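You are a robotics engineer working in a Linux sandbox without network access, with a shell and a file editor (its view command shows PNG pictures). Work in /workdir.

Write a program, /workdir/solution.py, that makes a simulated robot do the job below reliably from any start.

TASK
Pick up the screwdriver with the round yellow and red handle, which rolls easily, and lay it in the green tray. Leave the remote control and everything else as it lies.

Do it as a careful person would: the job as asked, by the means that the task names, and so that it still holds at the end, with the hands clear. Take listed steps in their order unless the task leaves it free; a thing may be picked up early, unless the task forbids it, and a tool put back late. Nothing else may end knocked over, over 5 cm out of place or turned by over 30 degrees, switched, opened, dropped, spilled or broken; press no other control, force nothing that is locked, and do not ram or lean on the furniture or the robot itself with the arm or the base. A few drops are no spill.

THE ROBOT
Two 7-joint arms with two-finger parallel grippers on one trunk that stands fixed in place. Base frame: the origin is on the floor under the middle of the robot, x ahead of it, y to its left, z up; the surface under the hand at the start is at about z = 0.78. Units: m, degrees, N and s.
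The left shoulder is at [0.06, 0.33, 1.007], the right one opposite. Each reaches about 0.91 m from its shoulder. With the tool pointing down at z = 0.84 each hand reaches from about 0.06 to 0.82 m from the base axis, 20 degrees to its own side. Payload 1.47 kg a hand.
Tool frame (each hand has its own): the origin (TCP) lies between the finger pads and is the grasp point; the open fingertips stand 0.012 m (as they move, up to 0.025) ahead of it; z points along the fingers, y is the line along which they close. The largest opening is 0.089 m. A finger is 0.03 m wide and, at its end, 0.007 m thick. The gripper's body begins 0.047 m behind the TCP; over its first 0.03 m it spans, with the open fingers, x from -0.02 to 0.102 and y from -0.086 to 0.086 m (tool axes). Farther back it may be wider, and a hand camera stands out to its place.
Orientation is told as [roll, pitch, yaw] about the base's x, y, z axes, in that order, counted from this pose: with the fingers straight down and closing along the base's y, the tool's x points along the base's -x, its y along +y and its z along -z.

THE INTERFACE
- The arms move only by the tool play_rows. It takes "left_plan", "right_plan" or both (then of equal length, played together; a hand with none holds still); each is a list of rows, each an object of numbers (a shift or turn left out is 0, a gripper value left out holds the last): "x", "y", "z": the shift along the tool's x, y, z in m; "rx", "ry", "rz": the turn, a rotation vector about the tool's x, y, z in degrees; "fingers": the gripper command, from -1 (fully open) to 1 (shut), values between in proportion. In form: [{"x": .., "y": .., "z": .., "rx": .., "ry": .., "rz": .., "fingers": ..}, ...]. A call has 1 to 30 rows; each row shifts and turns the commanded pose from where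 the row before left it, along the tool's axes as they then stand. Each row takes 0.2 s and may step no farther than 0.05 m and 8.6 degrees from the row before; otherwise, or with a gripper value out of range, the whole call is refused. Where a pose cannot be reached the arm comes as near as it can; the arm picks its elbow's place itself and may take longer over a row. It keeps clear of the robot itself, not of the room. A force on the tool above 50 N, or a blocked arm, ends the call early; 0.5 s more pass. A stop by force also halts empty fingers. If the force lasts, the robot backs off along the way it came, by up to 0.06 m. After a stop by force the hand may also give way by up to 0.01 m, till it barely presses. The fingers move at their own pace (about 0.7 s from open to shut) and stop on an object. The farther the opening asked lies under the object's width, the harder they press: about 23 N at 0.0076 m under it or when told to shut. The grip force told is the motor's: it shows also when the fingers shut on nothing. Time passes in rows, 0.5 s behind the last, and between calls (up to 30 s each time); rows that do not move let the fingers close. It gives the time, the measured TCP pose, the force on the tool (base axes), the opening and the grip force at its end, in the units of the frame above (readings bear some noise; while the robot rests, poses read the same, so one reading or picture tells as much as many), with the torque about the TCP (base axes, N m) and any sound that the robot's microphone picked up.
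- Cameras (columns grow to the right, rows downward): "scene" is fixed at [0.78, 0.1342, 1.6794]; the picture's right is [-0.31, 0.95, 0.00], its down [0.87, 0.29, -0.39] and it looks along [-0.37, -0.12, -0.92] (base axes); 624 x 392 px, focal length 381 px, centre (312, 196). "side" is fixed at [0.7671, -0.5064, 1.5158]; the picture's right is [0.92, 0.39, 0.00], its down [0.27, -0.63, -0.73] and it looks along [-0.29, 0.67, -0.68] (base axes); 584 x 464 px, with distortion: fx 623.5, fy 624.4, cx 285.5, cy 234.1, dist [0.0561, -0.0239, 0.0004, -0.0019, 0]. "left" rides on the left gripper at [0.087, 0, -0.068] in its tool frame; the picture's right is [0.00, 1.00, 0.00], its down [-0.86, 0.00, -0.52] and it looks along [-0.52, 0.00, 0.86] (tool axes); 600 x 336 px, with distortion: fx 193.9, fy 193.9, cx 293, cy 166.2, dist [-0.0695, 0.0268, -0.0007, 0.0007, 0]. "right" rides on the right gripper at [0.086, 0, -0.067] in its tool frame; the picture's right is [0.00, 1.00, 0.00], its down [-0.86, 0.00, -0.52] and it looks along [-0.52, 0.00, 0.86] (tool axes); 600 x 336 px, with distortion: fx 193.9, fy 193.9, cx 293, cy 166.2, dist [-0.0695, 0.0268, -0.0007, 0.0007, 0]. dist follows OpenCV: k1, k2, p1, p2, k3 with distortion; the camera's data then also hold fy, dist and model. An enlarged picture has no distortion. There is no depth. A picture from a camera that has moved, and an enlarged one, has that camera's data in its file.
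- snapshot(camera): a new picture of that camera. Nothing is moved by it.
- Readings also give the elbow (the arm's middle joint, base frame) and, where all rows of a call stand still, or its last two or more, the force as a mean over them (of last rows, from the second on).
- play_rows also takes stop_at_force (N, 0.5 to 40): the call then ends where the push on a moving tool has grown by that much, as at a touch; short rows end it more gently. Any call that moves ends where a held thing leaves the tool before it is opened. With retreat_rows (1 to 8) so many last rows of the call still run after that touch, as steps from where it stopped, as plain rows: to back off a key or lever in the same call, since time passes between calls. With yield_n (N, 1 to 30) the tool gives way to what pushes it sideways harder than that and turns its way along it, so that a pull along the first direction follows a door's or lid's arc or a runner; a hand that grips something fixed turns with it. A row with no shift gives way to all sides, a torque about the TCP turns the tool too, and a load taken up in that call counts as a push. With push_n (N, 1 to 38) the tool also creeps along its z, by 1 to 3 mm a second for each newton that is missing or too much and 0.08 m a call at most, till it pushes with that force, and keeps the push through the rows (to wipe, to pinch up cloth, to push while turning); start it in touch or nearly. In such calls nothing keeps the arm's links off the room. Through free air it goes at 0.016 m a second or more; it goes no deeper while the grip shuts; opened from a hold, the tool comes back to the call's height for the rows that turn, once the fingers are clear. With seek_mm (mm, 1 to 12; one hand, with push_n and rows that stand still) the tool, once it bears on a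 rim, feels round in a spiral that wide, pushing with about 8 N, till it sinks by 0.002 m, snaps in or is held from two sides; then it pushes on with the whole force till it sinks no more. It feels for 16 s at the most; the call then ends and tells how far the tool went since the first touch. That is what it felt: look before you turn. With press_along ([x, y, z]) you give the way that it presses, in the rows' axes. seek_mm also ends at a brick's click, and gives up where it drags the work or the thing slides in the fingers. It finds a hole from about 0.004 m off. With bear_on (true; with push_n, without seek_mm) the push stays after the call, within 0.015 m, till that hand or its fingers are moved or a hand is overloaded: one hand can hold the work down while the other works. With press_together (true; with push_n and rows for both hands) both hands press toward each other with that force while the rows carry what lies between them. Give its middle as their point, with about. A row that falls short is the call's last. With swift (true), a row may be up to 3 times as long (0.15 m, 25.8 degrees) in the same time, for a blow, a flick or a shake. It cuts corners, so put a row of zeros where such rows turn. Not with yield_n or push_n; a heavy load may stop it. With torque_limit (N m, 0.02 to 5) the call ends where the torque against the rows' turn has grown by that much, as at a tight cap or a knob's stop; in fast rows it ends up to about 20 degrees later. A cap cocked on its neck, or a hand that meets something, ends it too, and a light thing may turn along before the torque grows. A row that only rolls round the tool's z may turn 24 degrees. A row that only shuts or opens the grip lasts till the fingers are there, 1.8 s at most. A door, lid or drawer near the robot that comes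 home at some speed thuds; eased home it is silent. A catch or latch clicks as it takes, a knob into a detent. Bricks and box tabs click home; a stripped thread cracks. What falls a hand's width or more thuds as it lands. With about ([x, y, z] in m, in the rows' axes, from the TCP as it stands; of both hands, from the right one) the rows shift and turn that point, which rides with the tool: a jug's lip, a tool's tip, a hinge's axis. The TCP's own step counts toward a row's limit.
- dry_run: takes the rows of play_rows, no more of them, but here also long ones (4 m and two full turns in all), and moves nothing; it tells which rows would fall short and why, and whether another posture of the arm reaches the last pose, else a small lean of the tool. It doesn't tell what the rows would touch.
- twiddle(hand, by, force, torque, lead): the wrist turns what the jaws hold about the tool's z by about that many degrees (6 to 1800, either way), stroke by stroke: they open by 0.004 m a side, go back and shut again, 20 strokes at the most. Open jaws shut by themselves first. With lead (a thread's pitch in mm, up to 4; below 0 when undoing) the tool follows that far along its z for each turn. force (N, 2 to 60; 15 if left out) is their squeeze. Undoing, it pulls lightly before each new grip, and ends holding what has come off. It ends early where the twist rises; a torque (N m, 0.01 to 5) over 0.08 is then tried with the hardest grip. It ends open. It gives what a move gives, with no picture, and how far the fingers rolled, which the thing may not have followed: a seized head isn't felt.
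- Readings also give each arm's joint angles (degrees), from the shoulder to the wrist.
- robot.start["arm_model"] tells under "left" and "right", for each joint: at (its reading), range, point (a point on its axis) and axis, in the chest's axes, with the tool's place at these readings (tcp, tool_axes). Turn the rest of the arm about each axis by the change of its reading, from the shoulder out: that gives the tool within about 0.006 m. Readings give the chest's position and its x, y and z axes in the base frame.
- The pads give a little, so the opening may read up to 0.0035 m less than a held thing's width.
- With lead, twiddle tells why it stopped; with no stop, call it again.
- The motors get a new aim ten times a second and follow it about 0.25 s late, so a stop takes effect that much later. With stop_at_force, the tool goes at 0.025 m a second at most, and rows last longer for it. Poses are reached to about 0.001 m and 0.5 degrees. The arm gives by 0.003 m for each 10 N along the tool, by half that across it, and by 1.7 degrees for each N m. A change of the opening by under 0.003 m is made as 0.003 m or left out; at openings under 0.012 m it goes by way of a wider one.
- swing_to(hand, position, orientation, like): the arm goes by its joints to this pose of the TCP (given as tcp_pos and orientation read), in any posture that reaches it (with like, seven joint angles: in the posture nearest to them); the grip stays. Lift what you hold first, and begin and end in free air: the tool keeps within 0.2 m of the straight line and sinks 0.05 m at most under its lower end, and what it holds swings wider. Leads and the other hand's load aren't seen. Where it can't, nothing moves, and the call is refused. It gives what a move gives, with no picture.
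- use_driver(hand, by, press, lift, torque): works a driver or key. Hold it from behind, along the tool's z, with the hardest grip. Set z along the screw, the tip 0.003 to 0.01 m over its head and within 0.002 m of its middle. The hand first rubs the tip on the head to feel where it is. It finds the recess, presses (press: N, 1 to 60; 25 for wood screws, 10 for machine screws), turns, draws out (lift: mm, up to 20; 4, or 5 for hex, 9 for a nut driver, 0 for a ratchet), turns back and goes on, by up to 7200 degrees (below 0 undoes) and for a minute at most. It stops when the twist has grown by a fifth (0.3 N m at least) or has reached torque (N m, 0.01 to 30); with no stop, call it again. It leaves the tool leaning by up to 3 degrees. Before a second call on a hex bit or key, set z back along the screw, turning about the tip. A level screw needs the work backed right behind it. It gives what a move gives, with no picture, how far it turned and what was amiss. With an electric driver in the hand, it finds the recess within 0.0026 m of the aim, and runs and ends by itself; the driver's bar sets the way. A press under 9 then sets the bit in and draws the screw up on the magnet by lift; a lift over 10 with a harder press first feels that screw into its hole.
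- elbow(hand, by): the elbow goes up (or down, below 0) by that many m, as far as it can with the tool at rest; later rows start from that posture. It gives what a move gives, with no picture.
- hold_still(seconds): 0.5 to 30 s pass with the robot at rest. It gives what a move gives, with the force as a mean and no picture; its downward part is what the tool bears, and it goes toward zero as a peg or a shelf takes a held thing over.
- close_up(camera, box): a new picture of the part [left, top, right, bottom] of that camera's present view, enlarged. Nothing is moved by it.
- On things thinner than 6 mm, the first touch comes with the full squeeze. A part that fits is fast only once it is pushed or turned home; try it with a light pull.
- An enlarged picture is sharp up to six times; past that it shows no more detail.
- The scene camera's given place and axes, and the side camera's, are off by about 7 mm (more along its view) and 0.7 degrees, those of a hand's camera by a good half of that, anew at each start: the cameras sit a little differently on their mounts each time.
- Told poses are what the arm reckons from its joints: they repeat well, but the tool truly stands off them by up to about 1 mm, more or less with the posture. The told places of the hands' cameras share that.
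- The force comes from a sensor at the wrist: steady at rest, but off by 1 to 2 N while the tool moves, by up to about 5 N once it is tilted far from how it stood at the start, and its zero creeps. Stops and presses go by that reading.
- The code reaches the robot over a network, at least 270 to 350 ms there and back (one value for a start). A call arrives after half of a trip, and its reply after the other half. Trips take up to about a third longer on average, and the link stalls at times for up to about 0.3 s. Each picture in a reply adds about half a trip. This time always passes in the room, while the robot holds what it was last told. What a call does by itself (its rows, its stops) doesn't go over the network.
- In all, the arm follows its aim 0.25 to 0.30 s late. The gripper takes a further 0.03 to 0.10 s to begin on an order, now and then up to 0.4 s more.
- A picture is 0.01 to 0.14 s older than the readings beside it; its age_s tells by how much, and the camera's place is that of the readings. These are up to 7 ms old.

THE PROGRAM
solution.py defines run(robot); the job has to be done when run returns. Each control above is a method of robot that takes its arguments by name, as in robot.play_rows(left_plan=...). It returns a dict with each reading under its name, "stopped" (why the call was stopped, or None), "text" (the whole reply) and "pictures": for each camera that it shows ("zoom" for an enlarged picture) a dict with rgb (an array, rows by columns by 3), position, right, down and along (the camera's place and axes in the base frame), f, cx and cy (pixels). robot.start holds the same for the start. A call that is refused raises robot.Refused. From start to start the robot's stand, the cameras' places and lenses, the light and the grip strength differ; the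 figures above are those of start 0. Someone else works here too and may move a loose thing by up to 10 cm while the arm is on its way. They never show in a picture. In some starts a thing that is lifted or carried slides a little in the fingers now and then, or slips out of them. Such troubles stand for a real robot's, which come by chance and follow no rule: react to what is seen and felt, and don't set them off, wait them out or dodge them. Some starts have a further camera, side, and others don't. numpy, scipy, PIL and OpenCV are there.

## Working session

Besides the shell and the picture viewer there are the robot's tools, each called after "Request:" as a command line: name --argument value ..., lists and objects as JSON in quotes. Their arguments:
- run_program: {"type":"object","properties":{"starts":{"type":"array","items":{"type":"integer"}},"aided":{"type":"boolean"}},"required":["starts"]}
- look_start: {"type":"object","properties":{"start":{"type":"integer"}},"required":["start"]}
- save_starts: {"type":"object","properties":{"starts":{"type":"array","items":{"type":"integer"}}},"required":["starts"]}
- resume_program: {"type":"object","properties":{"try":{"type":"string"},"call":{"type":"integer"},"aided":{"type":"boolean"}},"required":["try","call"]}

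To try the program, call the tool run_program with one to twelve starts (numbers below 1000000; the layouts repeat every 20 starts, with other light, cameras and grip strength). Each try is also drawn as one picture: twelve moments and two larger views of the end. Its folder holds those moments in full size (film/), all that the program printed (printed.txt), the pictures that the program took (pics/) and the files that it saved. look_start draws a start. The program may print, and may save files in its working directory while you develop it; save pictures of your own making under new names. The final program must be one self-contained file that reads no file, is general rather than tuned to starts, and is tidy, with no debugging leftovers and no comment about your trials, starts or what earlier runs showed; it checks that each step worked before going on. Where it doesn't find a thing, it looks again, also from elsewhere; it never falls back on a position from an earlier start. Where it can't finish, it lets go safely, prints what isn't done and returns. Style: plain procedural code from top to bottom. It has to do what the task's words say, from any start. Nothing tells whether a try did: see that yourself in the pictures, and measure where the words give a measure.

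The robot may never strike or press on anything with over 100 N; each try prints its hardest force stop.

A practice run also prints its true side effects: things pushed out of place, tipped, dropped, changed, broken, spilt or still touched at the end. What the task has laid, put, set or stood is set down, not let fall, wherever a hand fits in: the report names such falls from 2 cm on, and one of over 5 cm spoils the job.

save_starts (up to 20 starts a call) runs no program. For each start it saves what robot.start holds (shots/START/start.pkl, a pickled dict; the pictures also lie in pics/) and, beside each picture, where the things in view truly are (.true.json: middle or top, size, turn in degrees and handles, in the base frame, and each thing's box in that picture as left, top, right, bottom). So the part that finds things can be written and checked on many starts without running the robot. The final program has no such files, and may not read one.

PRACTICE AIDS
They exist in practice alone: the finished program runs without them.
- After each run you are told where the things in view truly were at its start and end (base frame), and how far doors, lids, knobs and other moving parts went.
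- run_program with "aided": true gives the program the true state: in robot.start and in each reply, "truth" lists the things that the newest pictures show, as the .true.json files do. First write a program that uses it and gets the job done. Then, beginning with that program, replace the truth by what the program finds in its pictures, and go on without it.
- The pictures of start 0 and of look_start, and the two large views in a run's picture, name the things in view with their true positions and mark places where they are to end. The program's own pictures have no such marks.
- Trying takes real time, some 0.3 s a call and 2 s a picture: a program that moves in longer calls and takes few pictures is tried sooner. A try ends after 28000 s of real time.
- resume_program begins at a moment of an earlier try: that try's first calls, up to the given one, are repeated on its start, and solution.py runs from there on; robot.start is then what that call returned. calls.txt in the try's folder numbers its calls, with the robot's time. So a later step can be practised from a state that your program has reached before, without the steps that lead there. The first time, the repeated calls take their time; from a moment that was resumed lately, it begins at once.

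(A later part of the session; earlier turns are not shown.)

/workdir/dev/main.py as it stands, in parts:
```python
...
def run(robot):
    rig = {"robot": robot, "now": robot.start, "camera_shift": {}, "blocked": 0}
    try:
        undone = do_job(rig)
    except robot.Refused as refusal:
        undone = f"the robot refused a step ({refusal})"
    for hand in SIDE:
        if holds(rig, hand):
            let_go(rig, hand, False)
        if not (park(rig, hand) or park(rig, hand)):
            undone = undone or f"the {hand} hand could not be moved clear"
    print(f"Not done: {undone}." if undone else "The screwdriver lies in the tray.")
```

Request:
run_program --starts '[100,105]' --aided true

```text
start 100: the program ran to its end; ended at 63 s after 49 calls; force stops 0; side effects: none; picture: runs/017_start100/film.png
truly, at the start (base frame, m): yellow and red screwdriver middle [0.688, 0.057, 0.808], turned -75.0 degrees; ready tray top [0.42, 0.0, 0.783], turned 0.0 degrees; remote control middle [0.708, 0.046, 0.788], turned -83.0 degrees; cell tester middle [0.605, 0.315, 0.794], turned -90.0 degrees; cell tester slider middle [0.623, 0.343, 0.807], slid to -0.0 (shut 0.0, open 0.004); ready tray middle [0.42, 0.0, 0.8], turned 0.0 degrees; heating plate dial middle [0.586, 0.423, 0.811], turned to 0.0 degrees (shut 0.0, open 270.0); mobile phone middle [0.597, -0.076, 0.784], turned 2.0 degrees; spare phone battery middle [0.6, -0.194, 0.782], turned -88.0 degrees; phone battery middle [0.646, 0.176, 0.786], turned -125.0 degrees; white corner bracket middle [0.595, 0.113, 0.781], turned -90.0 degrees; triple-a cell middle [0.678, 0.315, 0.789], turned -90.0 degrees; steel shield plate middle [0.667, 0.206, 0.78], turned -90.0 degrees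; charger start key middle [0.573, -0.313, 0.797], slid to -0.0 (shut 0.0, open 0.002); opened phone middle [0.657, 0.169, 0.786], turned -125.0 degrees; triple-a cell middle [0.695, 0.315, 0.789], turned -90.0 degrees
truly, at the end (base frame, m): yellow and red screwdriver middle [0.422, -0.003, 0.794], turned -90.0 degrees; ready tray top [0.42, 0.0, 0.783], turned 0.0 degrees; remote control middle [0.708, 0.046, 0.788], turned -83.0 degrees; charger start key middle [0.573, -0.313, 0.797], slid to -0.0 (shut 0.0, open 0.002); heating plate dial middle [0.586, 0.423, 0.811], turned to 0.0 degrees (shut 0.0, open 270.0); cell tester slider middle [0.623, 0.343, 0.807], slid to -0.0 (shut 0.0, open 0.004); cell tester middle [0.605, 0.315, 0.794], turned -90.0 degrees; battery charger middle [0.635, -0.285, 0.799], turned -90.0 degrees; spare phone battery middle [0.6, -0.194, 0.782], turned -88.0 degrees; heating plate middle [0.66, 0.485, 0.815], turned -90.0 degrees; triple-a cell middle [0.678, 0.315, 0.789], turned -90.0 degrees; white corner bracket middle [0.595, 0.113, 0.781], turned -90.0 degrees; phone battery middle [0.646, 0.176, 0.786], turned -125.0 degrees; soldering iron lead middle [0.688, -0.376, 0.788]; soldering iron middle [0.724, -0.435, 0.821], turned 90.0 degrees; triple-a cell middle [0.695, 0.315, 0.789], turned -90.0 degrees
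truly, parts that move: cell tester slider slides from 0 (shut) to 4 (open) mm: -0 at the start, -0 to -0 on the way, -0 at the end; heating plate dial turns from 0 (shut) to 270 (open) degrees: 0 at the start, 0 to 0 on the way, 0 at the end; charger start key slides from 0 (shut) to 2 (open) mm: -0 at the start, -0 to -0 on the way, -0 at the end; remote list key slides from 0 (shut) to 1 (open) mm: -0 at the start, -0 to -0 on the way, -0 at the end; remote last key slides from 0 (shut) to 1 (open) mm: -0 at the start, -0 to -0 on the way, -0 at the end; remote number zero key slides from 0 (shut) to 1 (open) mm: -0 at the start, -0 to -0 on the way, -0 at the end; remote number nine key slides from 0 (shut) to 1 (open) mm: -0 at the start, -0 to -0 on the way, -0 at the end; remote number eight key slides from 0 (shut) to 1 (open) mm: -0 at the start, -0 to -0 on the way, -0 at the end
survey_tray [ 0.421 -0.001] [0.264 0.204]
shift [2.8 0.8 1.9]
shift [2.4 1.3 1.3]
shift [3.  1.4 1.4]
calibrate_camera left [3.  1.4 1.4]
fit_handle [0.6947 0.029  0.808 ] pitch -0.5 err [-0.9  0.2 -0.2]
pick_up True z 0.8261 w 0.0208
lay_in_tray True [0.422, -0.02, 0.8126] w 0.0208
The screwdriver lies in the tray.

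start 105: the program ran to its end; ended at 57 s after 50 calls; force stops 0; side effects: none; picture: runs/017_start105/film.png
truly, at the start (base frame, m): yellow and red screwdriver middle [0.638, 0.007, 0.808], turned -75.0 degrees; ready tray top [0.37, -0.05, 0.783], turned 0.0 degrees; remote control middle [0.658, -0.004, 0.788], turned -83.0 degrees; white corner bracket middle [0.545, 0.064, 0.781], turned -90.0 degrees; cell tester middle [0.555, 0.265, 0.794], turned -90.0 degrees; cell tester slider middle [0.573, 0.293, 0.807], slid to -0.0 (shut 0.0, open 0.004); phone battery middle [0.596, 0.126, 0.786], turned -125.0 degrees; opened phone middle [0.607, 0.119, 0.786], turned -125.0 degrees; steel shield plate middle [0.617, 0.156, 0.78], turned -90.0 degrees; remote list key middle [0.573, 0.002, 0.797], slid to -0.0 (shut 0.0, open 0.001); remote number seven key middle [0.584, 0.003, 0.797], slid to -0.0 (shut 0.0, open 0.001); heating plate dial middle [0.536, 0.373, 0.811], turned to 0.0 degrees (shut 0.0, open 270.0); remote number zero key middle [0.575, -0.014, 0.797], slid to -0.0 (shut 0.0, open 0.001); remote number four key middle [0.596, 0.005, 0.797], slid to -0.0 (shut 0.0, open 0.001); triple-a cell middle [0.628, 0.265, 0.789], turned -90.0 degrees; mobile phone middle [0.547, -0.126, 0.784], turned 2.0 degrees
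truly, at the end (base frame, m): yellow and red screwdriver middle [0.373, -0.043, 0.794], turned -90.0 degrees; ready tray top [0.37, -0.05, 0.783], turned 0.0 degrees; remote control middle [0.658, -0.004, 0.788], turned -83.0 degrees; heating plate dial middle [0.536, 0.373, 0.811], turned to 0.0 degrees (shut 0.0, open 270.0); charger start key middle [0.523, -0.363, 0.797], slid to -0.0 (shut 0.0, open 0.002); cell tester slider middle [0.573, 0.293, 0.807], slid to -0.0 (shut 0.0, open 0.004); cell tester middle [0.555, 0.265, 0.794], turned -90.0 degrees; battery charger middle [0.585, -0.335, 0.799], turned -90.0 degrees; spare phone battery middle [0.55, -0.244, 0.782], turned -88.0 degrees; heating plate middle [0.61, 0.435, 0.815], turned -90.0 degrees; triple-a cell middle [0.628, 0.265, 0.789], turned -90.0 degrees; mobile phone middle [0.547, -0.126, 0.784], turned 2.0 degrees; soldering iron lead middle [0.638, -0.426, 0.788]; triple-a cell middle [0.645, 0.265, 0.789], turned -90.0 degrees; cell dish middle [0.645, 0.265, 0.787], turned -90.0 degrees; ready tray middle [0.37, -0.05, 0.8], turned 0.0 degrees
truly, parts that move: cell tester slider slides from 0 (shut) to 4 (open) mm: -0 at the start, -0 to -0 on the way, -0 at the end; remote list key slides from 0 (shut) to 1 (open) mm: -0 at the start, -0 to -0 on the way, -0 at the end; remote number seven key slides from 0 (shut) to 1 (open) mm: -0 at the start, -0 to -0 on the way, -0 at the end; heating plate dial turns from 0 (shut) to 270 (open) degrees: 0 at the start, 0 to 0 on the way, 0 at the end; remote number zero key slides from 0 (shut) to 1 (open) mm: -0 at the start, -0 to -0 on the way, -0 at the end; remote number four key slides from 0 (shut) to 1 (open) mm: -0 at the start, -0 to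 -0 on the way, -0 at the end; charger start key slides from 0 (shut) to 2 (open) mm: -0 at the start, -0 to -0 on the way, -0 at the end; remote last key slides from 0 (shut) to 1 (open) mm: -0 at the start, -0 to -0 on the way, -0 at the end
survey_tray [ 0.373 -0.043] [0.272 0.212]
shift [-3.2  3.1 14.7]
shift [-3.2  3.2 14.3]
shift [-3.7  3.6 15. ]
calibrate_camera right [-3.7  3.6 15. ]
fit_handle [ 0.6446 -0.021   0.8078] pitch 0.0 err [-0.9  0.4 -0.2]
pick_up True z 0.8263 w 0.0208
lay_in_tray True [0.3724, -0.0603, 0.8133] w 0.0208
The screwdriver lies in the tray.
```

```bash
cd /workdir && sed -i 's/        if not (park(rig, hand) or park(rig, hand)):/        if not park(rig, hand):/' dev/main.py && cp dev/main.py solution.py && cp dev/main.py dev/main_v6.py && (python -m pyflakes solution.py 2>/dev/null; python -c "import ast;ast.parse(open('solution.py').read())"; grep -nE "truth|pickle|open\(|print\(" solution.py)
```

```text
599:    print(f"Not done: {undone}." if undone else "The screwdriver lies in the tray.")
```

Request:
run_program --starts '[206,207,208,209,210,211,212,213,214,215,216,217]'

```text
start 206: the program ran to its end; ended at 59 s after 42 calls; force stops 0; side effects: none; picture: runs/018_start206/film.png
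truly, at the start (base frame, m): yellow and red screwdriver middle [0.688, 0.057, 0.808], turned -75.0 degrees; ready tray top [0.42, 0.0, 0.783], turned 0.0 degrees; remote control middle [0.708, 0.046, 0.788], turned -83.0 degrees; ready tray middle [0.42, 0.0, 0.8], turned 0.0 degrees; white corner bracket middle [0.595, 0.113, 0.781], turned -90.0 degrees; remote list key middle [0.623, 0.052, 0.797], slid to -0.0 (shut 0.0, open 0.001); phone battery middle [0.646, 0.176, 0.786], turned -125.0 degrees; remote number seven key middle [0.634, 0.053, 0.797], slid to -0.0 (shut 0.0, open 0.001); remote number zero key middle [0.625, 0.036, 0.797], slid to -0.0 (shut 0.0, open 0.001); remote number four key middle [0.646, 0.055, 0.797], slid to -0.0 (shut 0.0, open 0.001); remote number eight key middle [0.636, 0.038, 0.797], slid to -0.0 (shut 0.0, open 0.001); cell tester middle [0.605, 0.315, 0.794], turned -90.0 degrees; remote last key middle [0.627, 0.02, 0.797], slid to -0.0 (shut 0.0, open 0.001); opened phone middle [0.657, 0.169, 0.786], turned -125.0 degrees; remote number five key middle [0.647, 0.039, 0.797], slid to -0.0 (shut 0.0, open 0.001); remote number one key middle [0.657, 0.056, 0.797], slid to -0.0 (shut 0.0, open 0.001)
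truly, at the end (base frame, m): yellow and red screwdriver middle [0.422, 0.001, 0.794], turned -90.0 degrees; ready tray top [0.42, 0.0, 0.783], turned 0.0 degrees; remote control middle [0.708, 0.046, 0.788], turned -83.0 degrees; charger start key middle [0.573, -0.313, 0.797], slid to -0.0 (shut 0.0, open 0.002); heating plate dial middle [0.586, 0.423, 0.811], turned to 0.0 degrees (shut 0.0, open 270.0); cell tester slider middle [0.623, 0.343, 0.807], slid to -0.0 (shut 0.0, open 0.004); cell tester middle [0.605, 0.315, 0.794], turned -90.0 degrees; battery charger middle [0.635, -0.285, 0.799], turned -90.0 degrees; spare phone battery middle [0.6, -0.194, 0.782], turned -88.0 degrees; heating plate middle [0.66, 0.485, 0.815], turned -90.0 degrees; triple-a cell middle [0.678, 0.315, 0.789], turned -90.0 degrees; white corner bracket middle [0.595, 0.113, 0.781], turned -90.0 degrees; phone battery middle [0.646, 0.176, 0.786], turned -125.0 degrees; soldering iron lead middle [0.688, -0.376, 0.788]; soldering iron middle [0.724, -0.435, 0.821], turned 90.0 degrees; triple-a cell middle [0.695, 0.315, 0.789], turned -90.0 degrees
truly, parts that move: remote list key slides from 0 (shut) to 1 (open) mm: -0 at the start, -0 to -0 on the way, -0 at the end; remote number seven key slides from 0 (shut) to 1 (open) mm: -0 at the start, -0 to -0 on the way, -0 at the end; remote number zero key slides from 0 (shut) to 1 (open) mm: -0 at the start, -0 to -0 on the way, -0 at the end; remote number four key slides from 0 (shut) to 1 (open) mm: -0 at the start, -0 to -0 on the way, -0 at the end; remote number eight key slides from 0 (shut) to 1 (open) mm: -0 at the start, -0 to -0 on the way, -0 at the end; remote last key slides from 0 (shut) to 1 (open) mm: -0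 at the start, -0 to -0 on the way, -0 at the end; remote number five key slides from 0 (shut) to 1 (open) mm: -0 at the start, -0 to -0 on the way, -0 at the end; remote number one key slides from 0 (shut) to 1 (open) mm: -0 at the start, -0 to -0 on the way, -0 at the end
The screwdriver lies in the tray.

start 207: the program ran to its end; ended at 57 s after 43 calls; force stops 0; side effects: none; picture: runs/018_start207/film.png
truly, at the start (base frame, m): yellow and red screwdriver middle [0.688, 0.007, 0.808], turned -75.0 degrees; ready tray top [0.42, -0.05, 0.783], turned 0.0 degrees; remote control middle [0.708, -0.004, 0.788], turned -83.0 degrees; white corner bracket middle [0.595, 0.063, 0.781], turned -90.0 degrees; ready tray middle [0.42, -0.05, 0.8], turned 0.0 degrees; phone battery middle [0.646, 0.126, 0.786], turned -125.0 degrees; cell tester middle [0.605, 0.265, 0.794], turned -90.0 degrees; remote list key middle [0.623, 0.002, 0.797], slid to -0.0 (shut 0.0, open 0.001); remote number seven key middle [0.634, 0.003, 0.797], slid to -0.0 (shut 0.0, open 0.001); cell tester slider middle [0.623, 0.293, 0.807], slid to -0.0 (shut 0.0, open 0.004); opened phone middle [0.657, 0.119, 0.786], turned -125.0 degrees; remote number zero key middle [0.625, -0.014, 0.797], slid to -0.0 (shut 0.0, open 0.001); remote number four key middle [0.646, 0.005, 0.797], slid to -0.0 (shut 0.0, open 0.001); remote number eight key middle [0.636, -0.012, 0.797], slid to -0.0 (shut 0.0, open 0.001); steel shield plate middle [0.667, 0.156, 0.78], turned -90.0 degrees; remote last key middle [0.627, -0.03, 0.797], slid to -0.0 (shut 0.0, open 0.001)
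truly, at the end (base frame, m): yellow and red screwdriver middle [0.422, -0.051, 0.794], turned -89.0 degrees; ready tray top [0.42, -0.05, 0.783], turned 0.0 degrees; remote control middle [0.708, -0.004, 0.788], turned -83.0 degrees; heating plate dial middle [0.586, 0.373, 0.811], turned to 0.0 degrees (shut 0.0, open 270.0); charger start key middle [0.573, -0.363, 0.797], slid to -0.0 (shut 0.0, open 0.002); cell tester slider middle [0.623, 0.293, 0.807], slid to -0.0 (shut 0.0, open 0.004); cell tester middle [0.605, 0.265, 0.794], turned -90.0 degrees; spare phone battery middle [0.6, -0.244, 0.782], turned -88.0 degrees; battery charger middle [0.635, -0.335, 0.799], turned -90.0 degrees; heating plate middle [0.66, 0.435, 0.815], turned -90.0 degrees; ready tray middle [0.42, -0.05, 0.8], turned 0.0 degrees; mobile phone middle [0.597, -0.126, 0.784], turned 2.0 degrees; triple-a cell middle [0.678, 0.265, 0.789], turned -90.0 degrees; soldering iron lead middle [0.688, -0.426, 0.788]; triple-a cell middle [0.695, 0.265, 0.789], turned -90.0 degrees; cell dish middle [0.695, 0.265, 0.787], turned -90.0 degrees
truly, parts that move: remote list key slides from 0 (shut) to 1 (open) mm: -0 at the start, -0 to -0 on the way, -0 at the end; remote number seven key slides from 0 (shut) to 1 (open) mm: -0 at the start, -0 to -0 on the way, -0 at the end; cell tester slider slides from 0 (shut) to 4 (open) mm: -0 at the start, -0 to -0 on the way, -0 at the end; remote number zero key slides from 0 (shut) to 1 (open) mm: -0 at the start, -0 to -0 on the way, -0 at the end; remote number four key slides from 0 (shut) to 1 (open) mm: -0 at the start, -0 to -0 on the way, -0 at the end; remote number eight key slides from 0 (shut) to 1 (open) mm: -0 at the start, -0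 to -0 on the way, -0 at the end; remote last key slides from 0 (shut) to 1 (open) mm: -0 at the start, -0 to -0 on the way, -0 at the end; heating plate dial turns from 0 (shut) to 270 (open) degrees: 0 at the start, 0 to 0 on the way, 0 at the end
The screwdriver lies in the tray.

start 208: the program ran to its end; ended at 53 s after 44 calls; force stops 0; side effects: none; picture: runs/018_start208/film.png
truly, at the start (base frame, m): yellow and red screwdriver middle [0.638, 0.007, 0.808], turned -75.0 degrees; ready tray top [0.37, -0.05, 0.783], turned 0.0 degrees; remote control middle [0.658, -0.004, 0.788], turned -83.0 degrees; mobile phone middle [0.547, -0.126, 0.784], turned 2.0 degrees; ready tray middle [0.37, -0.05, 0.8], turned 0.0 degrees; spare phone battery middle [0.55, -0.244, 0.782], turned -88.0 degrees; charger start key middle [0.523, -0.363, 0.797], slid to -0.0 (shut 0.0, open 0.002); glue spreader middle [0.618, -0.161, 0.786], turned -88.0 degrees; remote last key middle [0.577, -0.03, 0.797], slid to -0.0 (shut 0.0, open 0.001); cell tester slider middle [0.573, 0.293, 0.807], slid to -0.0 (shut 0.0, open 0.004); battery charger middle [0.585, -0.335, 0.799], turned -90.0 degrees; cell tester middle [0.555, 0.265, 0.794], turned -90.0 degrees; remote number nine key middle [0.588, -0.028, 0.797], slid to -0.0 (shut 0.0, open 0.001); remote number zero key middle [0.575, -0.014, 0.797], slid to -0.0 (shut 0.0, open 0.001); remote number six key middle [0.599, -0.027, 0.797], slid to -0.0 (shut 0.0, open 0.001); remote number eight key middle [0.586, -0.012, 0.797], slid to -0.0 (shut 0.0, open 0.001)
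truly, at the end (base frame, m): yellow and red screwdriver middle [0.366, -0.051, 0.794], turned -89.0 degrees; ready tray top [0.37, -0.05, 0.783], turned 0.0 degrees; remote control middle [0.658, -0.004, 0.788], turned -83.0 degrees; heating plate dial middle [0.536, 0.373, 0.811], turned to 0.0 degrees (shut 0.0, open 270.0); charger start key middle [0.523, -0.363, 0.797], slid to -0.0 (shut 0.0, open 0.002); cell tester slider middle [0.573, 0.293, 0.807], slid to -0.0 (shut 0.0, open 0.004); cell tester middle [0.555, 0.265, 0.794], turned -90.0 degrees; battery charger middle [0.585, -0.335, 0.799], turned -90.0 degrees; spare phone battery middle [0.55, -0.244, 0.782], turned -88.0 degrees; heating plate middle [0.61, 0.435, 0.815], turned -90.0 degrees; triple-a cell middle [0.628, 0.265, 0.789], turned -90.0 degrees; mobile phone middle [0.547, -0.126, 0.784], turned 2.0 degrees; triple-a cell middle [0.645, 0.265, 0.789], turned -90.0 degrees; soldering iron lead middle [0.638, -0.426, 0.788]; cell dish middle [0.645, 0.265, 0.787], turned -90.0 degrees; ready tray middle [0.37, -0.05, 0.8], turned 0.0 degrees
truly, parts that move: charger start key slides from 0 (shut) to 2 (open) mm: -0 at the start, -0 to -0 on the way, -0 at the end; remote last key slides from 0 (shut) to 1 (open) mm: -0 at the start, -0 to -0 on the way, -0 at the end; cell tester slider slides from 0 (shut) to 4 (open) mm: -0 at the start, -0 to -0 on the way, -0 at the end; remote number nine key slides from 0 (shut) to 1 (open) mm: -0 at the start, -0 to -0 on the way, -0 at the end; remote number zero key slides from 0 (shut) to 1 (open) mm: -0 at the start, -0 to -0 on the way, -0 at the end; remote number six key slides from 0 (shut) to 1 (open) mm: -0 at the start, -0 to -0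 on the way, -0 at the end; remote number eight key slides from 0 (shut) to 1 (open) mm: -0 at the start, -0 to -0 on the way, -0 at the end; heating plate dial turns from 0 (shut) to 270 (open) degrees: 0 at the start, 0 to 0 on the way, 0 at the end
The screwdriver lies in the tray.

start 209: the program ran to its end; ended at 53 s after 43 calls; force stops 0; side effects: none; picture: runs/018_start209/film.png
truly, at the start (base frame, m): yellow and red screwdriver middle [0.688, 0.057, 0.808], turned -75.0 degrees; ready tray top [0.42, 0.0, 0.783], turned 0.0 degrees; remote control middle [0.708, 0.046, 0.788], turned -83.0 degrees; cell tester middle [0.605, 0.315, 0.794], turned -90.0 degrees; cell tester slider middle [0.623, 0.343, 0.807], slid to -0.0 (shut 0.0, open 0.004); heating plate dial middle [0.586, 0.423, 0.811], turned to 0.0 degrees (shut 0.0, open 270.0); white corner bracket middle [0.595, 0.113, 0.781], turned -90.0 degrees; phone battery middle [0.646, 0.176, 0.786], turned -125.0 degrees; charger start key middle [0.573, -0.313, 0.797], slid to -0.0 (shut 0.0, open 0.002); spare phone battery middle [0.6, -0.194, 0.782], turned -88.0 degrees; ready tray middle [0.42, 0.0, 0.8], turned 0.0 degrees; steel shield plate middle [0.667, 0.206, 0.78], turned -90.0 degrees; triple-a cell middle [0.678, 0.315, 0.789], turned -90.0 degrees; opened phone middle [0.657, 0.169, 0.786], turned -125.0 degrees; mobile phone middle [0.597, -0.076, 0.784], turned 2.0 degrees; triple-a cell middle [0.695, 0.315, 0.789], turned -90.0 degrees
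truly, at the end (base frame, m): yellow and red screwdriver middle [0.422, -0.001, 0.794], turned -90.0 degrees; ready tray top [0.42, 0.0, 0.783], turned 0.0 degrees; remote control middle [0.708, 0.046, 0.788], turned -83.0 degrees; charger start key middle [0.573, -0.313, 0.797], slid to -0.0 (shut 0.0, open 0.002); heating plate dial middle [0.586, 0.423, 0.811], turned to 0.0 degrees (shut 0.0, open 270.0); cell tester slider middle [0.623, 0.343, 0.807], slid to -0.0 (shut 0.0, open 0.004); cell tester middle [0.605, 0.315, 0.794], turned -90.0 degrees; battery charger middle [0.635, -0.285, 0.799], turned -90.0 degrees; spare phone battery middle [0.6, -0.194, 0.782], turned -88.0 degrees; heating plate middle [0.66, 0.485, 0.815], turned -90.0 degrees; triple-a cell middle [0.678, 0.315, 0.789], turned -90.0 degrees; white corner bracket middle [0.595, 0.113, 0.781], turned -90.0 degrees; phone battery middle [0.646, 0.176, 0.786], turned -125.0 degrees; soldering iron lead middle [0.688, -0.376, 0.788]; soldering iron middle [0.724, -0.435, 0.821], turned 90.0 degrees; triple-a cell middle [0.695, 0.315, 0.789], turned -90.0 degrees
truly, parts that move: cell tester slider slides from 0 (shut) to 4 (open) mm: -0 at the start, -0 to -0 on the way, -0 at the end; heating plate dial turns from 0 (shut) to 270 (open) degrees: 0 at the start, 0 to 0 on the way, 0 at the end; charger start key slides from 0 (shut) to 2 (open) mm: -0 at the start, -0 to -0 on the way, -0 at the end; remote list key slides from 0 (shut) to 1 (open) mm: -0 at the start, -0 to -0 on the way, -0 at the end; remote last key slides from 0 (shut) to 1 (open) mm: -0 at the start, -0 to -0 on the way, -0 at the end; remote number zero key slides from 0 (shut) to 1 (open) mm: -0 at the start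, -0 to -0 on the way, -0 at the end; remote number nine key slides from 0 (shut) to 1 (open) mm: -0 at the start, -0 to -0 on the way, -0 at the end; remote number eight key slides from 0 (shut) to 1 (open) mm: -0 at the start, -0 to -0 on the way, -0 at the end
The screwdriver lies in the tray.

start 210: the program ran to its end; ended at 55 s after 43 calls; force stops 0; side effects: none; picture: runs/018_start210/film.png
truly, at the start (base frame, m): yellow and red screwdriver middle [0.688, 0.007, 0.808], turned -75.0 degrees; ready tray top [0.42, -0.05, 0.783], turned 0.0 degrees; remote control middle [0.708, -0.004, 0.788], turned -83.0 degrees; white corner bracket middle [0.595, 0.063, 0.781], turned -90.0 degrees; cell tester middle [0.605, 0.265, 0.794], turned -90.0 degrees; ready tray middle [0.42, -0.05, 0.8], turned 0.0 degrees; cell tester slider middle [0.623, 0.293, 0.807], slid to -0.0 (shut 0.0, open 0.004); phone battery middle [0.646, 0.126, 0.786], turned -125.0 degrees; remote list key middle [0.623, 0.002, 0.797], slid to -0.0 (shut 0.0, open 0.001); opened phone middle [0.657, 0.119, 0.786], turned -125.0 degrees; steel shield plate middle [0.667, 0.156, 0.78], turned -90.0 degrees; remote number seven key middle [0.634, 0.003, 0.797], slid to -0.0 (shut 0.0, open 0.001); heating plate dial middle [0.586, 0.373, 0.811], turned to 0.0 degrees (shut 0.0, open 270.0); remote number zero key middle [0.625, -0.014, 0.797], slid to -0.0 (shut 0.0, open 0.001); remote number four key middle [0.646, 0.005, 0.797], slid to -0.0 (shut 0.0, open 0.001); remote number eight key middle [0.636, -0.012, 0.797], slid to -0.0 (shut 0.0, open 0.001)
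truly, at the end (base frame, m): yellow and red screwdriver middle [0.418, -0.045, 0.794], turned -90.0 degrees; ready tray top [0.42, -0.05, 0.783], turned 0.0 degrees; remote control middle [0.708, -0.004, 0.788], turned -83.0 degrees; heating plate dial middle [0.586, 0.373, 0.811], turned to 0.0 degrees (shut 0.0, open 270.0); charger start key middle [0.573, -0.363, 0.797], slid to -0.0 (shut 0.0, open 0.002); cell tester slider middle [0.623, 0.293, 0.807], slid to -0.0 (shut 0.0, open 0.004); cell tester middle [0.605, 0.265, 0.794], turned -90.0 degrees; spare phone battery middle [0.6, -0.244, 0.782], turned -88.0 degrees; battery charger middle [0.635, -0.335, 0.799], turned -90.0 degrees; heating plate middle [0.66, 0.435, 0.815], turned -90.0 degrees; ready tray middle [0.42, -0.05, 0.8], turned 0.0 degrees; mobile phone middle [0.597, -0.126, 0.784], turned 2.0 degrees; triple-a cell middle [0.678, 0.265, 0.789], turned -90.0 degrees; soldering iron lead middle [0.688, -0.426, 0.788]; triple-a cell middle [0.695, 0.265, 0.789], turned -90.0 degrees; cell dish middle [0.695, 0.265, 0.787], turned -90.0 degrees
truly, parts that move: cell tester slider slides from 0 (shut) to 4 (open) mm: -0 at the start, -0 to -0 on the way, -0 at the end; remote list key slides from 0 (shut) to 1 (open) mm: -0 at the start, -0 to -0 on the way, -0 at the end; remote number seven key slides from 0 (shut) to 1 (open) mm: -0 at the start, -0 to -0 on the way, -0 at the end; heating plate dial turns from 0 (shut) to 270 (open) degrees: 0 at the start, 0 to 0 on the way, 0 at the end; remote number zero key slides from 0 (shut) to 1 (open) mm: -0 at the start, -0 to -0 on the way, -0 at the end; remote number four key slides from 0 (shut) to 1 (open) mm: -0 at the start, -0 to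 -0 on the way, -0 at the end; remote number eight key slides from 0 (shut) to 1 (open) mm: -0 at the start, -0 to -0 on the way, -0 at the end; charger start key slides from 0 (shut) to 2 (open) mm: -0 at the start, -0 to -0 on the way, -0 at the end
The screwdriver lies in the tray.

start 211: the program ran to its end; ended at 56 s after 44 calls; force stops 0; side effects: none; picture: runs/018_start211/film.png
truly, at the start (base frame, m): yellow and red screwdriver middle [0.638, 0.007, 0.808], turned -75.0 degrees; ready tray top [0.37, -0.05, 0.783], turned 0.0 degrees; remote control middle [0.658, -0.004, 0.788], turned -83.0 degrees; mobile phone middle [0.547, -0.126, 0.784], turned 2.0 degrees; ready tray middle [0.37, -0.05, 0.8], turned 0.0 degrees; spare phone battery middle [0.55, -0.244, 0.782], turned -88.0 degrees; white corner bracket middle [0.545, 0.064, 0.781], turned -90.0 degrees; phone battery middle [0.596, 0.126, 0.786], turned -125.0 degrees; remote list key middle [0.573, 0.002, 0.797], slid to -0.0 (shut 0.0, open 0.001); remote number seven key middle [0.584, 0.003, 0.797], slid to -0.0 (shut 0.0, open 0.001); opened phone middle [0.607, 0.119, 0.786], turned -125.0 degrees; glue spreader middle [0.618, -0.161, 0.786], turned -88.0 degrees; remote number zero key middle [0.575, -0.014, 0.797], slid to -0.0 (shut 0.0, open 0.001); cell tester middle [0.555, 0.265, 0.794], turned -90.0 degrees; remote number four key middle [0.596, 0.005, 0.797], slid to -0.0 (shut 0.0, open 0.001); charger start key middle [0.523, -0.363, 0.797], slid to -0.0 (shut 0.0, open 0.002)
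truly, at the end (base frame, m): yellow and red screwdriver middle [0.37, -0.048, 0.794], turned -90.0 degrees; ready tray top [0.37, -0.05, 0.783], turned 0.0 degrees; remote control middle [0.658, -0.004, 0.788], turned -83.0 degrees; heating plate dial middle [0.536, 0.373, 0.811], turned to 0.0 degrees (shut 0.0, open 270.0); charger start key middle [0.523, -0.363, 0.797], slid to -0.0 (shut 0.0, open 0.002); cell tester slider middle [0.573, 0.293, 0.807], slid to -0.0 (shut 0.0, open 0.004); cell tester middle [0.555, 0.265, 0.794], turned -90.0 degrees; battery charger middle [0.585, -0.335, 0.799], turned -90.0 degrees; spare phone battery middle [0.55, -0.244, 0.782], turned -88.0 degrees; heating plate middle [0.61, 0.435, 0.815], turned -90.0 degrees; triple-a cell middle [0.628, 0.265, 0.789], turned -90.0 degrees; mobile phone middle [0.547, -0.126, 0.784], turned 2.0 degrees; triple-a cell middle [0.645, 0.265, 0.789], turned -90.0 degrees; soldering iron lead middle [0.638, -0.426, 0.788]; cell dish middle [0.645, 0.265, 0.787], turned -90.0 degrees; ready tray middle [0.37, -0.05, 0.8], turned 0.0 degrees
truly, parts that move: remote list key slides from 0 (shut) to 1 (open) mm: -0 at the start, -0 to -0 on the way, -0 at the end; remote number seven key slides from 0 (shut) to 1 (open) mm: -0 at the start, -0 to -0 on the way, -0 at the end; remote number zero key slides from 0 (shut) to 1 (open) mm: -0 at the start, -0 to -0 on the way, -0 at the end; remote number four key slides from 0 (shut) to 1 (open) mm: -0 at the start, -0 to -0 on the way, -0 at the end; charger start key slides from 0 (shut) to 2 (open) mm: -0 at the start, -0 to -0 on the way, -0 at the end; heating plate dial turns from 0 (shut) to 270 (open) degrees: 0 at the start, 0 to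 0 on the way, 0 at the end; remote last key slides from 0 (shut) to 1 (open) mm: -0 at the start, -0 to -0 on the way, -0 at the end; cell tester slider slides from 0 (shut) to 4 (open) mm: -0 at the start, -0 to -0 on the way, -0 at the end
The screwdriver lies in the tray.

start 212: the program ran to its end; ended at 56 s after 44 calls; force stops 0; side effects: none; picture: runs/018_start212/film.png
truly, at the start (base frame, m): yellow and red screwdriver middle [0.688, 0.007, 0.808], turned -75.0 degrees; ready tray top [0.42, -0.05, 0.783], turned 0.0 degrees; remote control middle [0.708, -0.004, 0.788], turned -83.0 degrees; ready tray middle [0.42, -0.05, 0.8], turned 0.0 degrees; white corner bracket middle [0.595, 0.063, 0.781], turned -90.0 degrees; cell tester middle [0.605, 0.265, 0.794], turned -90.0 degrees; cell tester slider middle [0.623, 0.293, 0.807], slid to -0.0 (shut 0.0, open 0.004); phone battery middle [0.646, 0.126, 0.786], turned -125.0 degrees; mobile phone middle [0.597, -0.126, 0.784], turned 2.0 degrees; spare phone battery middle [0.6, -0.244, 0.782], turned -88.0 degrees; opened phone middle [0.657, 0.119, 0.786], turned -125.0 degrees; heating plate dial middle [0.586, 0.373, 0.811], turned to 0.0 degrees (shut 0.0, open 270.0); remote list key middle [0.623, 0.002, 0.797], slid to -0.0 (shut 0.0, open 0.001); steel shield plate middle [0.667, 0.156, 0.78], turned -90.0 degrees; remote number seven key middle [0.634, 0.003, 0.797], slid to -0.0 (shut 0.0, open 0.001); remote number zero key middle [0.625, -0.014, 0.797], slid to -0.0 (shut 0.0, open 0.001)
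truly, at the end (base frame, m): yellow and red screwdriver middle [0.415, -0.047, 0.794], turned -90.0 degrees; ready tray top [0.42, -0.05, 0.783], turned 0.0 degrees; remote control middle [0.708, -0.004, 0.788], turned -83.0 degrees; heating plate dial middle [0.586, 0.373, 0.811], turned to 0.0 degrees (shut 0.0, open 270.0); charger start key middle [0.573, -0.363, 0.797], slid to -0.0 (shut 0.0, open 0.002); cell tester slider middle [0.623, 0.293, 0.807], slid to -0.0 (shut 0.0, open 0.004); cell tester middle [0.605, 0.265, 0.794], turned -90.0 degrees; spare phone battery middle [0.6, -0.244, 0.782], turned -88.0 degrees; battery charger middle [0.635, -0.335, 0.799], turned -90.0 degrees; heating plate middle [0.66, 0.435, 0.815], turned -90.0 degrees; ready tray middle [0.42, -0.05, 0.8], turned 0.0 degrees; mobile phone middle [0.597, -0.126, 0.784], turned 2.0 degrees; triple-a cell middle [0.678, 0.265, 0.789], turned -90.0 degrees; triple-a cell middle [0.695, 0.265, 0.789], turned -90.0 degrees; soldering iron lead middle [0.688, -0.426, 0.788]; cell dish middle [0.695, 0.265, 0.787], turned -90.0 degrees
truly, parts that move: cell tester slider slides from 0 (shut) to 4 (open) mm: -0 at the start, -0 to -0 on the way, -0 at the end; heating plate dial turns from 0 (shut) to 270 (open) degrees: 0 at the start, 0 to 0 on the way, 0 at the end; remote list key slides from 0 (shut) to 1 (open) mm: -0 at the start, -0 to -0 on the way, -0 at the end; remote number seven key slides from 0 (shut) to 1 (open) mm: -0 at the start, -0 to -0 on the way, -0 at the end; remote number zero key slides from 0 (shut) to 1 (open) mm: -0 at the start, -0 to -0 on the way, -0 at the end; charger start key slides from 0 (shut) to 2 (open) mm: -0 at the start, -0 to -0 on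 the way, -0 at the end; remote last key slides from 0 (shut) to 1 (open) mm: -0 at the start, -0 to -0 on the way, -0 at the end; remote number nine key slides from 0 (shut) to 1 (open) mm: -0 at the start, -0 to -0 on the way, -0 at the end
The screwdriver lies in the tray.

start 213: the program ran to its end; ended at 55 s after 44 calls; force stops 0; side effects: none; picture: runs/018_start213/film.png
truly, at the start (base frame, m): yellow and red screwdriver middle [0.638, 0.007, 0.808], turned -75.0 degrees; ready tray top [0.37, -0.05, 0.783], turned 0.0 degrees; remote control middle [0.658, -0.004, 0.788], turned -83.0 degrees; white corner bracket middle [0.545, 0.064, 0.781], turned -90.0 degrees; phone battery middle [0.596, 0.126, 0.786], turned -125.0 degrees; remote list key middle [0.573, 0.002, 0.797], slid to -0.0 (shut 0.0, open 0.001); mobile phone middle [0.547, -0.126, 0.784], turned 2.0 degrees; cell tester middle [0.555, 0.265, 0.794], turned -90.0 degrees; ready tray middle [0.37, -0.05, 0.8], turned 0.0 degrees; opened phone middle [0.607, 0.119, 0.786], turned -125.0 degrees; remote number seven key middle [0.584, 0.003, 0.797], slid to -0.0 (shut 0.0, open 0.001); cell tester slider middle [0.573, 0.293, 0.807], slid to -0.0 (shut 0.0, open 0.004); remote number zero key middle [0.575, -0.014, 0.797], slid to -0.0 (shut 0.0, open 0.001); spare phone battery middle [0.55, -0.244, 0.782], turned -88.0 degrees; remote number four key middle [0.596, 0.005, 0.797], slid to -0.0 (shut 0.0, open 0.001); steel shield plate middle [0.617, 0.156, 0.78], turned -90.0 degrees
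truly, at the end (base frame, m): yellow and red screwdriver middle [0.37, -0.049, 0.794], turned -90.0 degrees; ready tray top [0.37, -0.05, 0.783], turned 0.0 degrees; remote control middle [0.658, -0.004, 0.788], turned -83.0 degrees; heating plate dial middle [0.536, 0.373, 0.811], turned to 0.0 degrees (shut 0.0, open 270.0); charger start key middle [0.523, -0.363, 0.797], slid to -0.0 (shut 0.0, open 0.002); cell tester slider middle [0.573, 0.293, 0.807], slid to -0.0 (shut 0.0, open 0.004); cell tester middle [0.555, 0.265, 0.794], turned -90.0 degrees; battery charger middle [0.585, -0.335, 0.799], turned -90.0 degrees; spare phone battery middle [0.55, -0.244, 0.782], turned -88.0 degrees; heating plate middle [0.61, 0.435, 0.815], turned -90.0 degrees; triple-a cell middle [0.628, 0.265, 0.789], turned -90.0 degrees; mobile phone middle [0.547, -0.126, 0.784], turned 2.0 degrees; triple-a cell middle [0.645, 0.265, 0.789], turned -90.0 degrees; soldering iron lead middle [0.638, -0.426, 0.788]; cell dish middle [0.645, 0.265, 0.787], turned -90.0 degrees; ready tray middle [0.37, -0.05, 0.8], turned 0.0 degrees
truly, parts that move: remote list key slides from 0 (shut) to 1 (open) mm: -0 at the start, -0 to -0 on the way, -0 at the end; remote number seven key slides from 0 (shut) to 1 (open) mm: -0 at the start, -0 to -0 on the way, -0 at the end; cell tester slider slides from 0 (shut) to 4 (open) mm: -0 at the start, -0 to -0 on the way, -0 at the end; remote number zero key slides from 0 (shut) to 1 (open) mm: -0 at the start, -0 to -0 on the way, -0 at the end; remote number four key slides from 0 (shut) to 1 (open) mm: -0 at the start, -0 to -0 on the way, -0 at the end; heating plate dial turns from 0 (shut) to 270 (open) degrees: 0 at the start, 0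 to 0 on the way, 0 at the end; remote last key slides from 0 (shut) to 1 (open) mm: -0 at the start, -0 to -0 on the way, -0 at the end; charger start key slides from 0 (shut) to 2 (open) mm: -0 at the start, -0 to -0 on the way, -0 at the end
The screwdriver lies in the tray.

start 214: the program ran to its end; ended at 56 s after 44 calls; force stops 0; side effects: none; picture: runs/018_start214/film.png
truly, at the start (base frame, m): yellow and red screwdriver middle [0.688, 0.007, 0.808], turned -75.0 degrees; ready tray top [0.42, -0.05, 0.783], turned 0.0 degrees; remote control middle [0.708, -0.004, 0.788], turned -83.0 degrees; white corner bracket middle [0.595, 0.063, 0.781], turned -90.0 degrees; ready tray middle [0.42, -0.05, 0.8], turned 0.0 degrees; cell tester middle [0.605, 0.265, 0.794], turned -90.0 degrees; phone battery middle [0.646, 0.126, 0.786], turned -125.0 degrees; cell tester slider middle [0.623, 0.293, 0.807], slid to -0.0 (shut 0.0, open 0.004); remote list key middle [0.623, 0.002, 0.797], slid to -0.0 (shut 0.0, open 0.001); opened phone middle [0.657, 0.119, 0.786], turned -125.0 degrees; remote number seven key middle [0.634, 0.003, 0.797], slid to -0.0 (shut 0.0, open 0.001); steel shield plate middle [0.667, 0.156, 0.78], turned -90.0 degrees; remote number zero key middle [0.625, -0.014, 0.797], slid to -0.0 (shut 0.0, open 0.001); remote number four key middle [0.646, 0.005, 0.797], slid to -0.0 (shut 0.0, open 0.001); remote number eight key middle [0.636, -0.012, 0.797], slid to -0.0 (shut 0.0, open 0.001); heating plate dial middle [0.586, 0.373, 0.811], turned to 0.0 degrees (shut 0.0, open 270.0)
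truly, at the end (base frame, m): yellow and red screwdriver middle [0.419, -0.046, 0.794], turned -90.0 degrees; ready tray top [0.42, -0.05, 0.783], turned 0.0 degrees; remote control middle [0.708, -0.004, 0.788], turned -83.0 degrees; heating plate dial middle [0.586, 0.373, 0.811], turned to 0.0 degrees (shut 0.0, open 270.0); charger start key middle [0.573, -0.363, 0.797], slid to -0.0 (shut 0.0, open 0.002); cell tester slider middle [0.623, 0.293, 0.807], slid to -0.0 (shut 0.0, open 0.004); cell tester middle [0.605, 0.265, 0.794], turned -90.0 degrees; spare phone battery middle [0.6, -0.244, 0.782], turned -88.0 degrees; battery charger middle [0.635, -0.335, 0.799], turned -90.0 degrees; heating plate middle [0.66, 0.435, 0.815], turned -90.0 degrees; ready tray middle [0.42, -0.05, 0.8], turned 0.0 degrees; mobile phone middle [0.597, -0.126, 0.784], turned 2.0 degrees; triple-a cell middle [0.678, 0.265, 0.789], turned -90.0 degrees; triple-a cell middle [0.695, 0.265, 0.789], turned -90.0 degrees; soldering iron lead middle [0.688, -0.426, 0.788]; cell dish middle [0.695, 0.265, 0.787], turned -90.0 degrees
truly, parts that move: cell tester slider slides from 0 (shut) to 4 (open) mm: -0 at the start, -0 to -0 on the way, -0 at the end; remote list key slides from 0 (shut) to 1 (open) mm: -0 at the start, -0 to -0 on the way, -0 at the end; remote number seven key slides from 0 (shut) to 1 (open) mm: -0 at the start, -0 to -0 on the way, -0 at the end; remote number zero key slides from 0 (shut) to 1 (open) mm: -0 at the start, -0 to -0 on the way, -0 at the end; remote number four key slides from 0 (shut) to 1 (open) mm: -0 at the start, -0 to -0 on the way, -0 at the end; remote number eight key slides from 0 (shut) to 1 (open) mm: -0 at the start, -0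 to -0 on the way, -0 at the end; heating plate dial turns from 0 (shut) to 270 (open) degrees: 0 at the start, 0 to 0 on the way, 0 at the end; remote last key slides from 0 (shut) to 1 (open) mm: -0 at the start, -0 to -0 on the way, -0 at the end
The screwdriver lies in the tray.

start 215: the program ran to its end; ended at 57 s after 44 calls; force stops 0; side effects: none; picture: runs/018_start215/film.png
truly, at the start (base frame, m): yellow and red screwdriver middle [0.638, 0.007, 0.808], turned -75.0 degrees; ready tray top [0.37, -0.05, 0.783], turned 0.0 degrees; remote control middle [0.658, -0.004, 0.788], turned -83.0 degrees; spare phone battery middle [0.55, -0.244, 0.782], turned -88.0 degrees; mobile phone middle [0.547, -0.126, 0.784], turned 2.0 degrees; charger start key middle [0.523, -0.363, 0.797], slid to -0.0 (shut 0.0, open 0.002); battery charger middle [0.585, -0.335, 0.799], turned -90.0 degrees; glue spreader middle [0.618, -0.161, 0.786], turned -88.0 degrees; ready tray middle [0.37, -0.05, 0.8], turned 0.0 degrees; remote last key middle [0.577, -0.03, 0.797], slid to -0.0 (shut 0.0, open 0.001); remote number nine key middle [0.588, -0.028, 0.797], slid to -0.0 (shut 0.0, open 0.001); remote number six key middle [0.599, -0.027, 0.797], slid to -0.0 (shut 0.0, open 0.001); remote number zero key middle [0.575, -0.014, 0.797], slid to -0.0 (shut 0.0, open 0.001); remote number eight key middle [0.586, -0.012, 0.797], slid to -0.0 (shut 0.0, open 0.001); remote number three key middle [0.61, -0.026, 0.797], slid to -0.0 (shut 0.0, open 0.001); remote number five key middle [0.597, -0.011, 0.797], slid to -0.0 (shut 0.0, open 0.001)
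truly, at the end (base frame, m): yellow and red screwdriver middle [0.366, -0.049, 0.794], turned -90.0 degrees; ready tray top [0.37, -0.05, 0.783], turned 0.0 degrees; remote control middle [0.658, -0.004, 0.788], turned -83.0 degrees; heating plate dial middle [0.536, 0.373, 0.811], turned to 0.0 degrees (shut 0.0, open 270.0); charger start key middle [0.523, -0.363, 0.797], slid to -0.0 (shut 0.0, open 0.002); cell tester slider middle [0.573, 0.293, 0.807], slid to -0.0 (shut 0.0, open 0.004); cell tester middle [0.555, 0.265, 0.794], turned -90.0 degrees; spare phone battery middle [0.55, -0.244, 0.782], turned -88.0 degrees; battery charger middle [0.585, -0.335, 0.799], turned -90.0 degrees; heating plate middle [0.61, 0.435, 0.815], turned -90.0 degrees; mobile phone middle [0.547, -0.126, 0.784], turned 2.0 degrees; triple-a cell middle [0.628, 0.265, 0.789], turned -90.0 degrees; ready tray middle [0.37, -0.05, 0.8], turned 0.0 degrees; triple-a cell middle [0.645, 0.265, 0.789], turned -90.0 degrees; glue spreader middle [0.618, -0.161, 0.786], turned -88.0 degrees; soldering iron lead middle [0.638, -0.426, 0.788]
truly, parts that move: charger start key slides from 0 (shut) to 2 (open) mm: -0 at the start, -0 to -0 on the way, -0 at the end; remote last key slides from 0 (shut) to 1 (open) mm: -0 at the start, -0 to -0 on the way, -0 at the end; remote number nine key slides from 0 (shut) to 1 (open) mm: -0 at the start, -0 to -0 on the way, -0 at the end; remote number six key slides from 0 (shut) to 1 (open) mm: -0 at the start, -0 to -0 on the way, -0 at the end; remote number zero key slides from 0 (shut) to 1 (open) mm: -0 at the start, -0 to -0 on the way, -0 at the end; remote number eight key slides from 0 (shut) to 1 (open) mm: -0 at the start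, -0 to -0 on the way, -0 at the end; remote number three key slides from 0 (shut) to 1 (open) mm: -0 at the start, -0 to -0 on the way, -0 at the end; remote number five key slides from 0 (shut) to 1 (open) mm: -0 at the start, -0 to -0 on the way, -0 at the end
Not done: the right hand could not be moved clear.

start 216: the program ran to its end; ended at 58 s after 44 calls; force stops 0; side effects: none; picture: runs/018_start216/film.png
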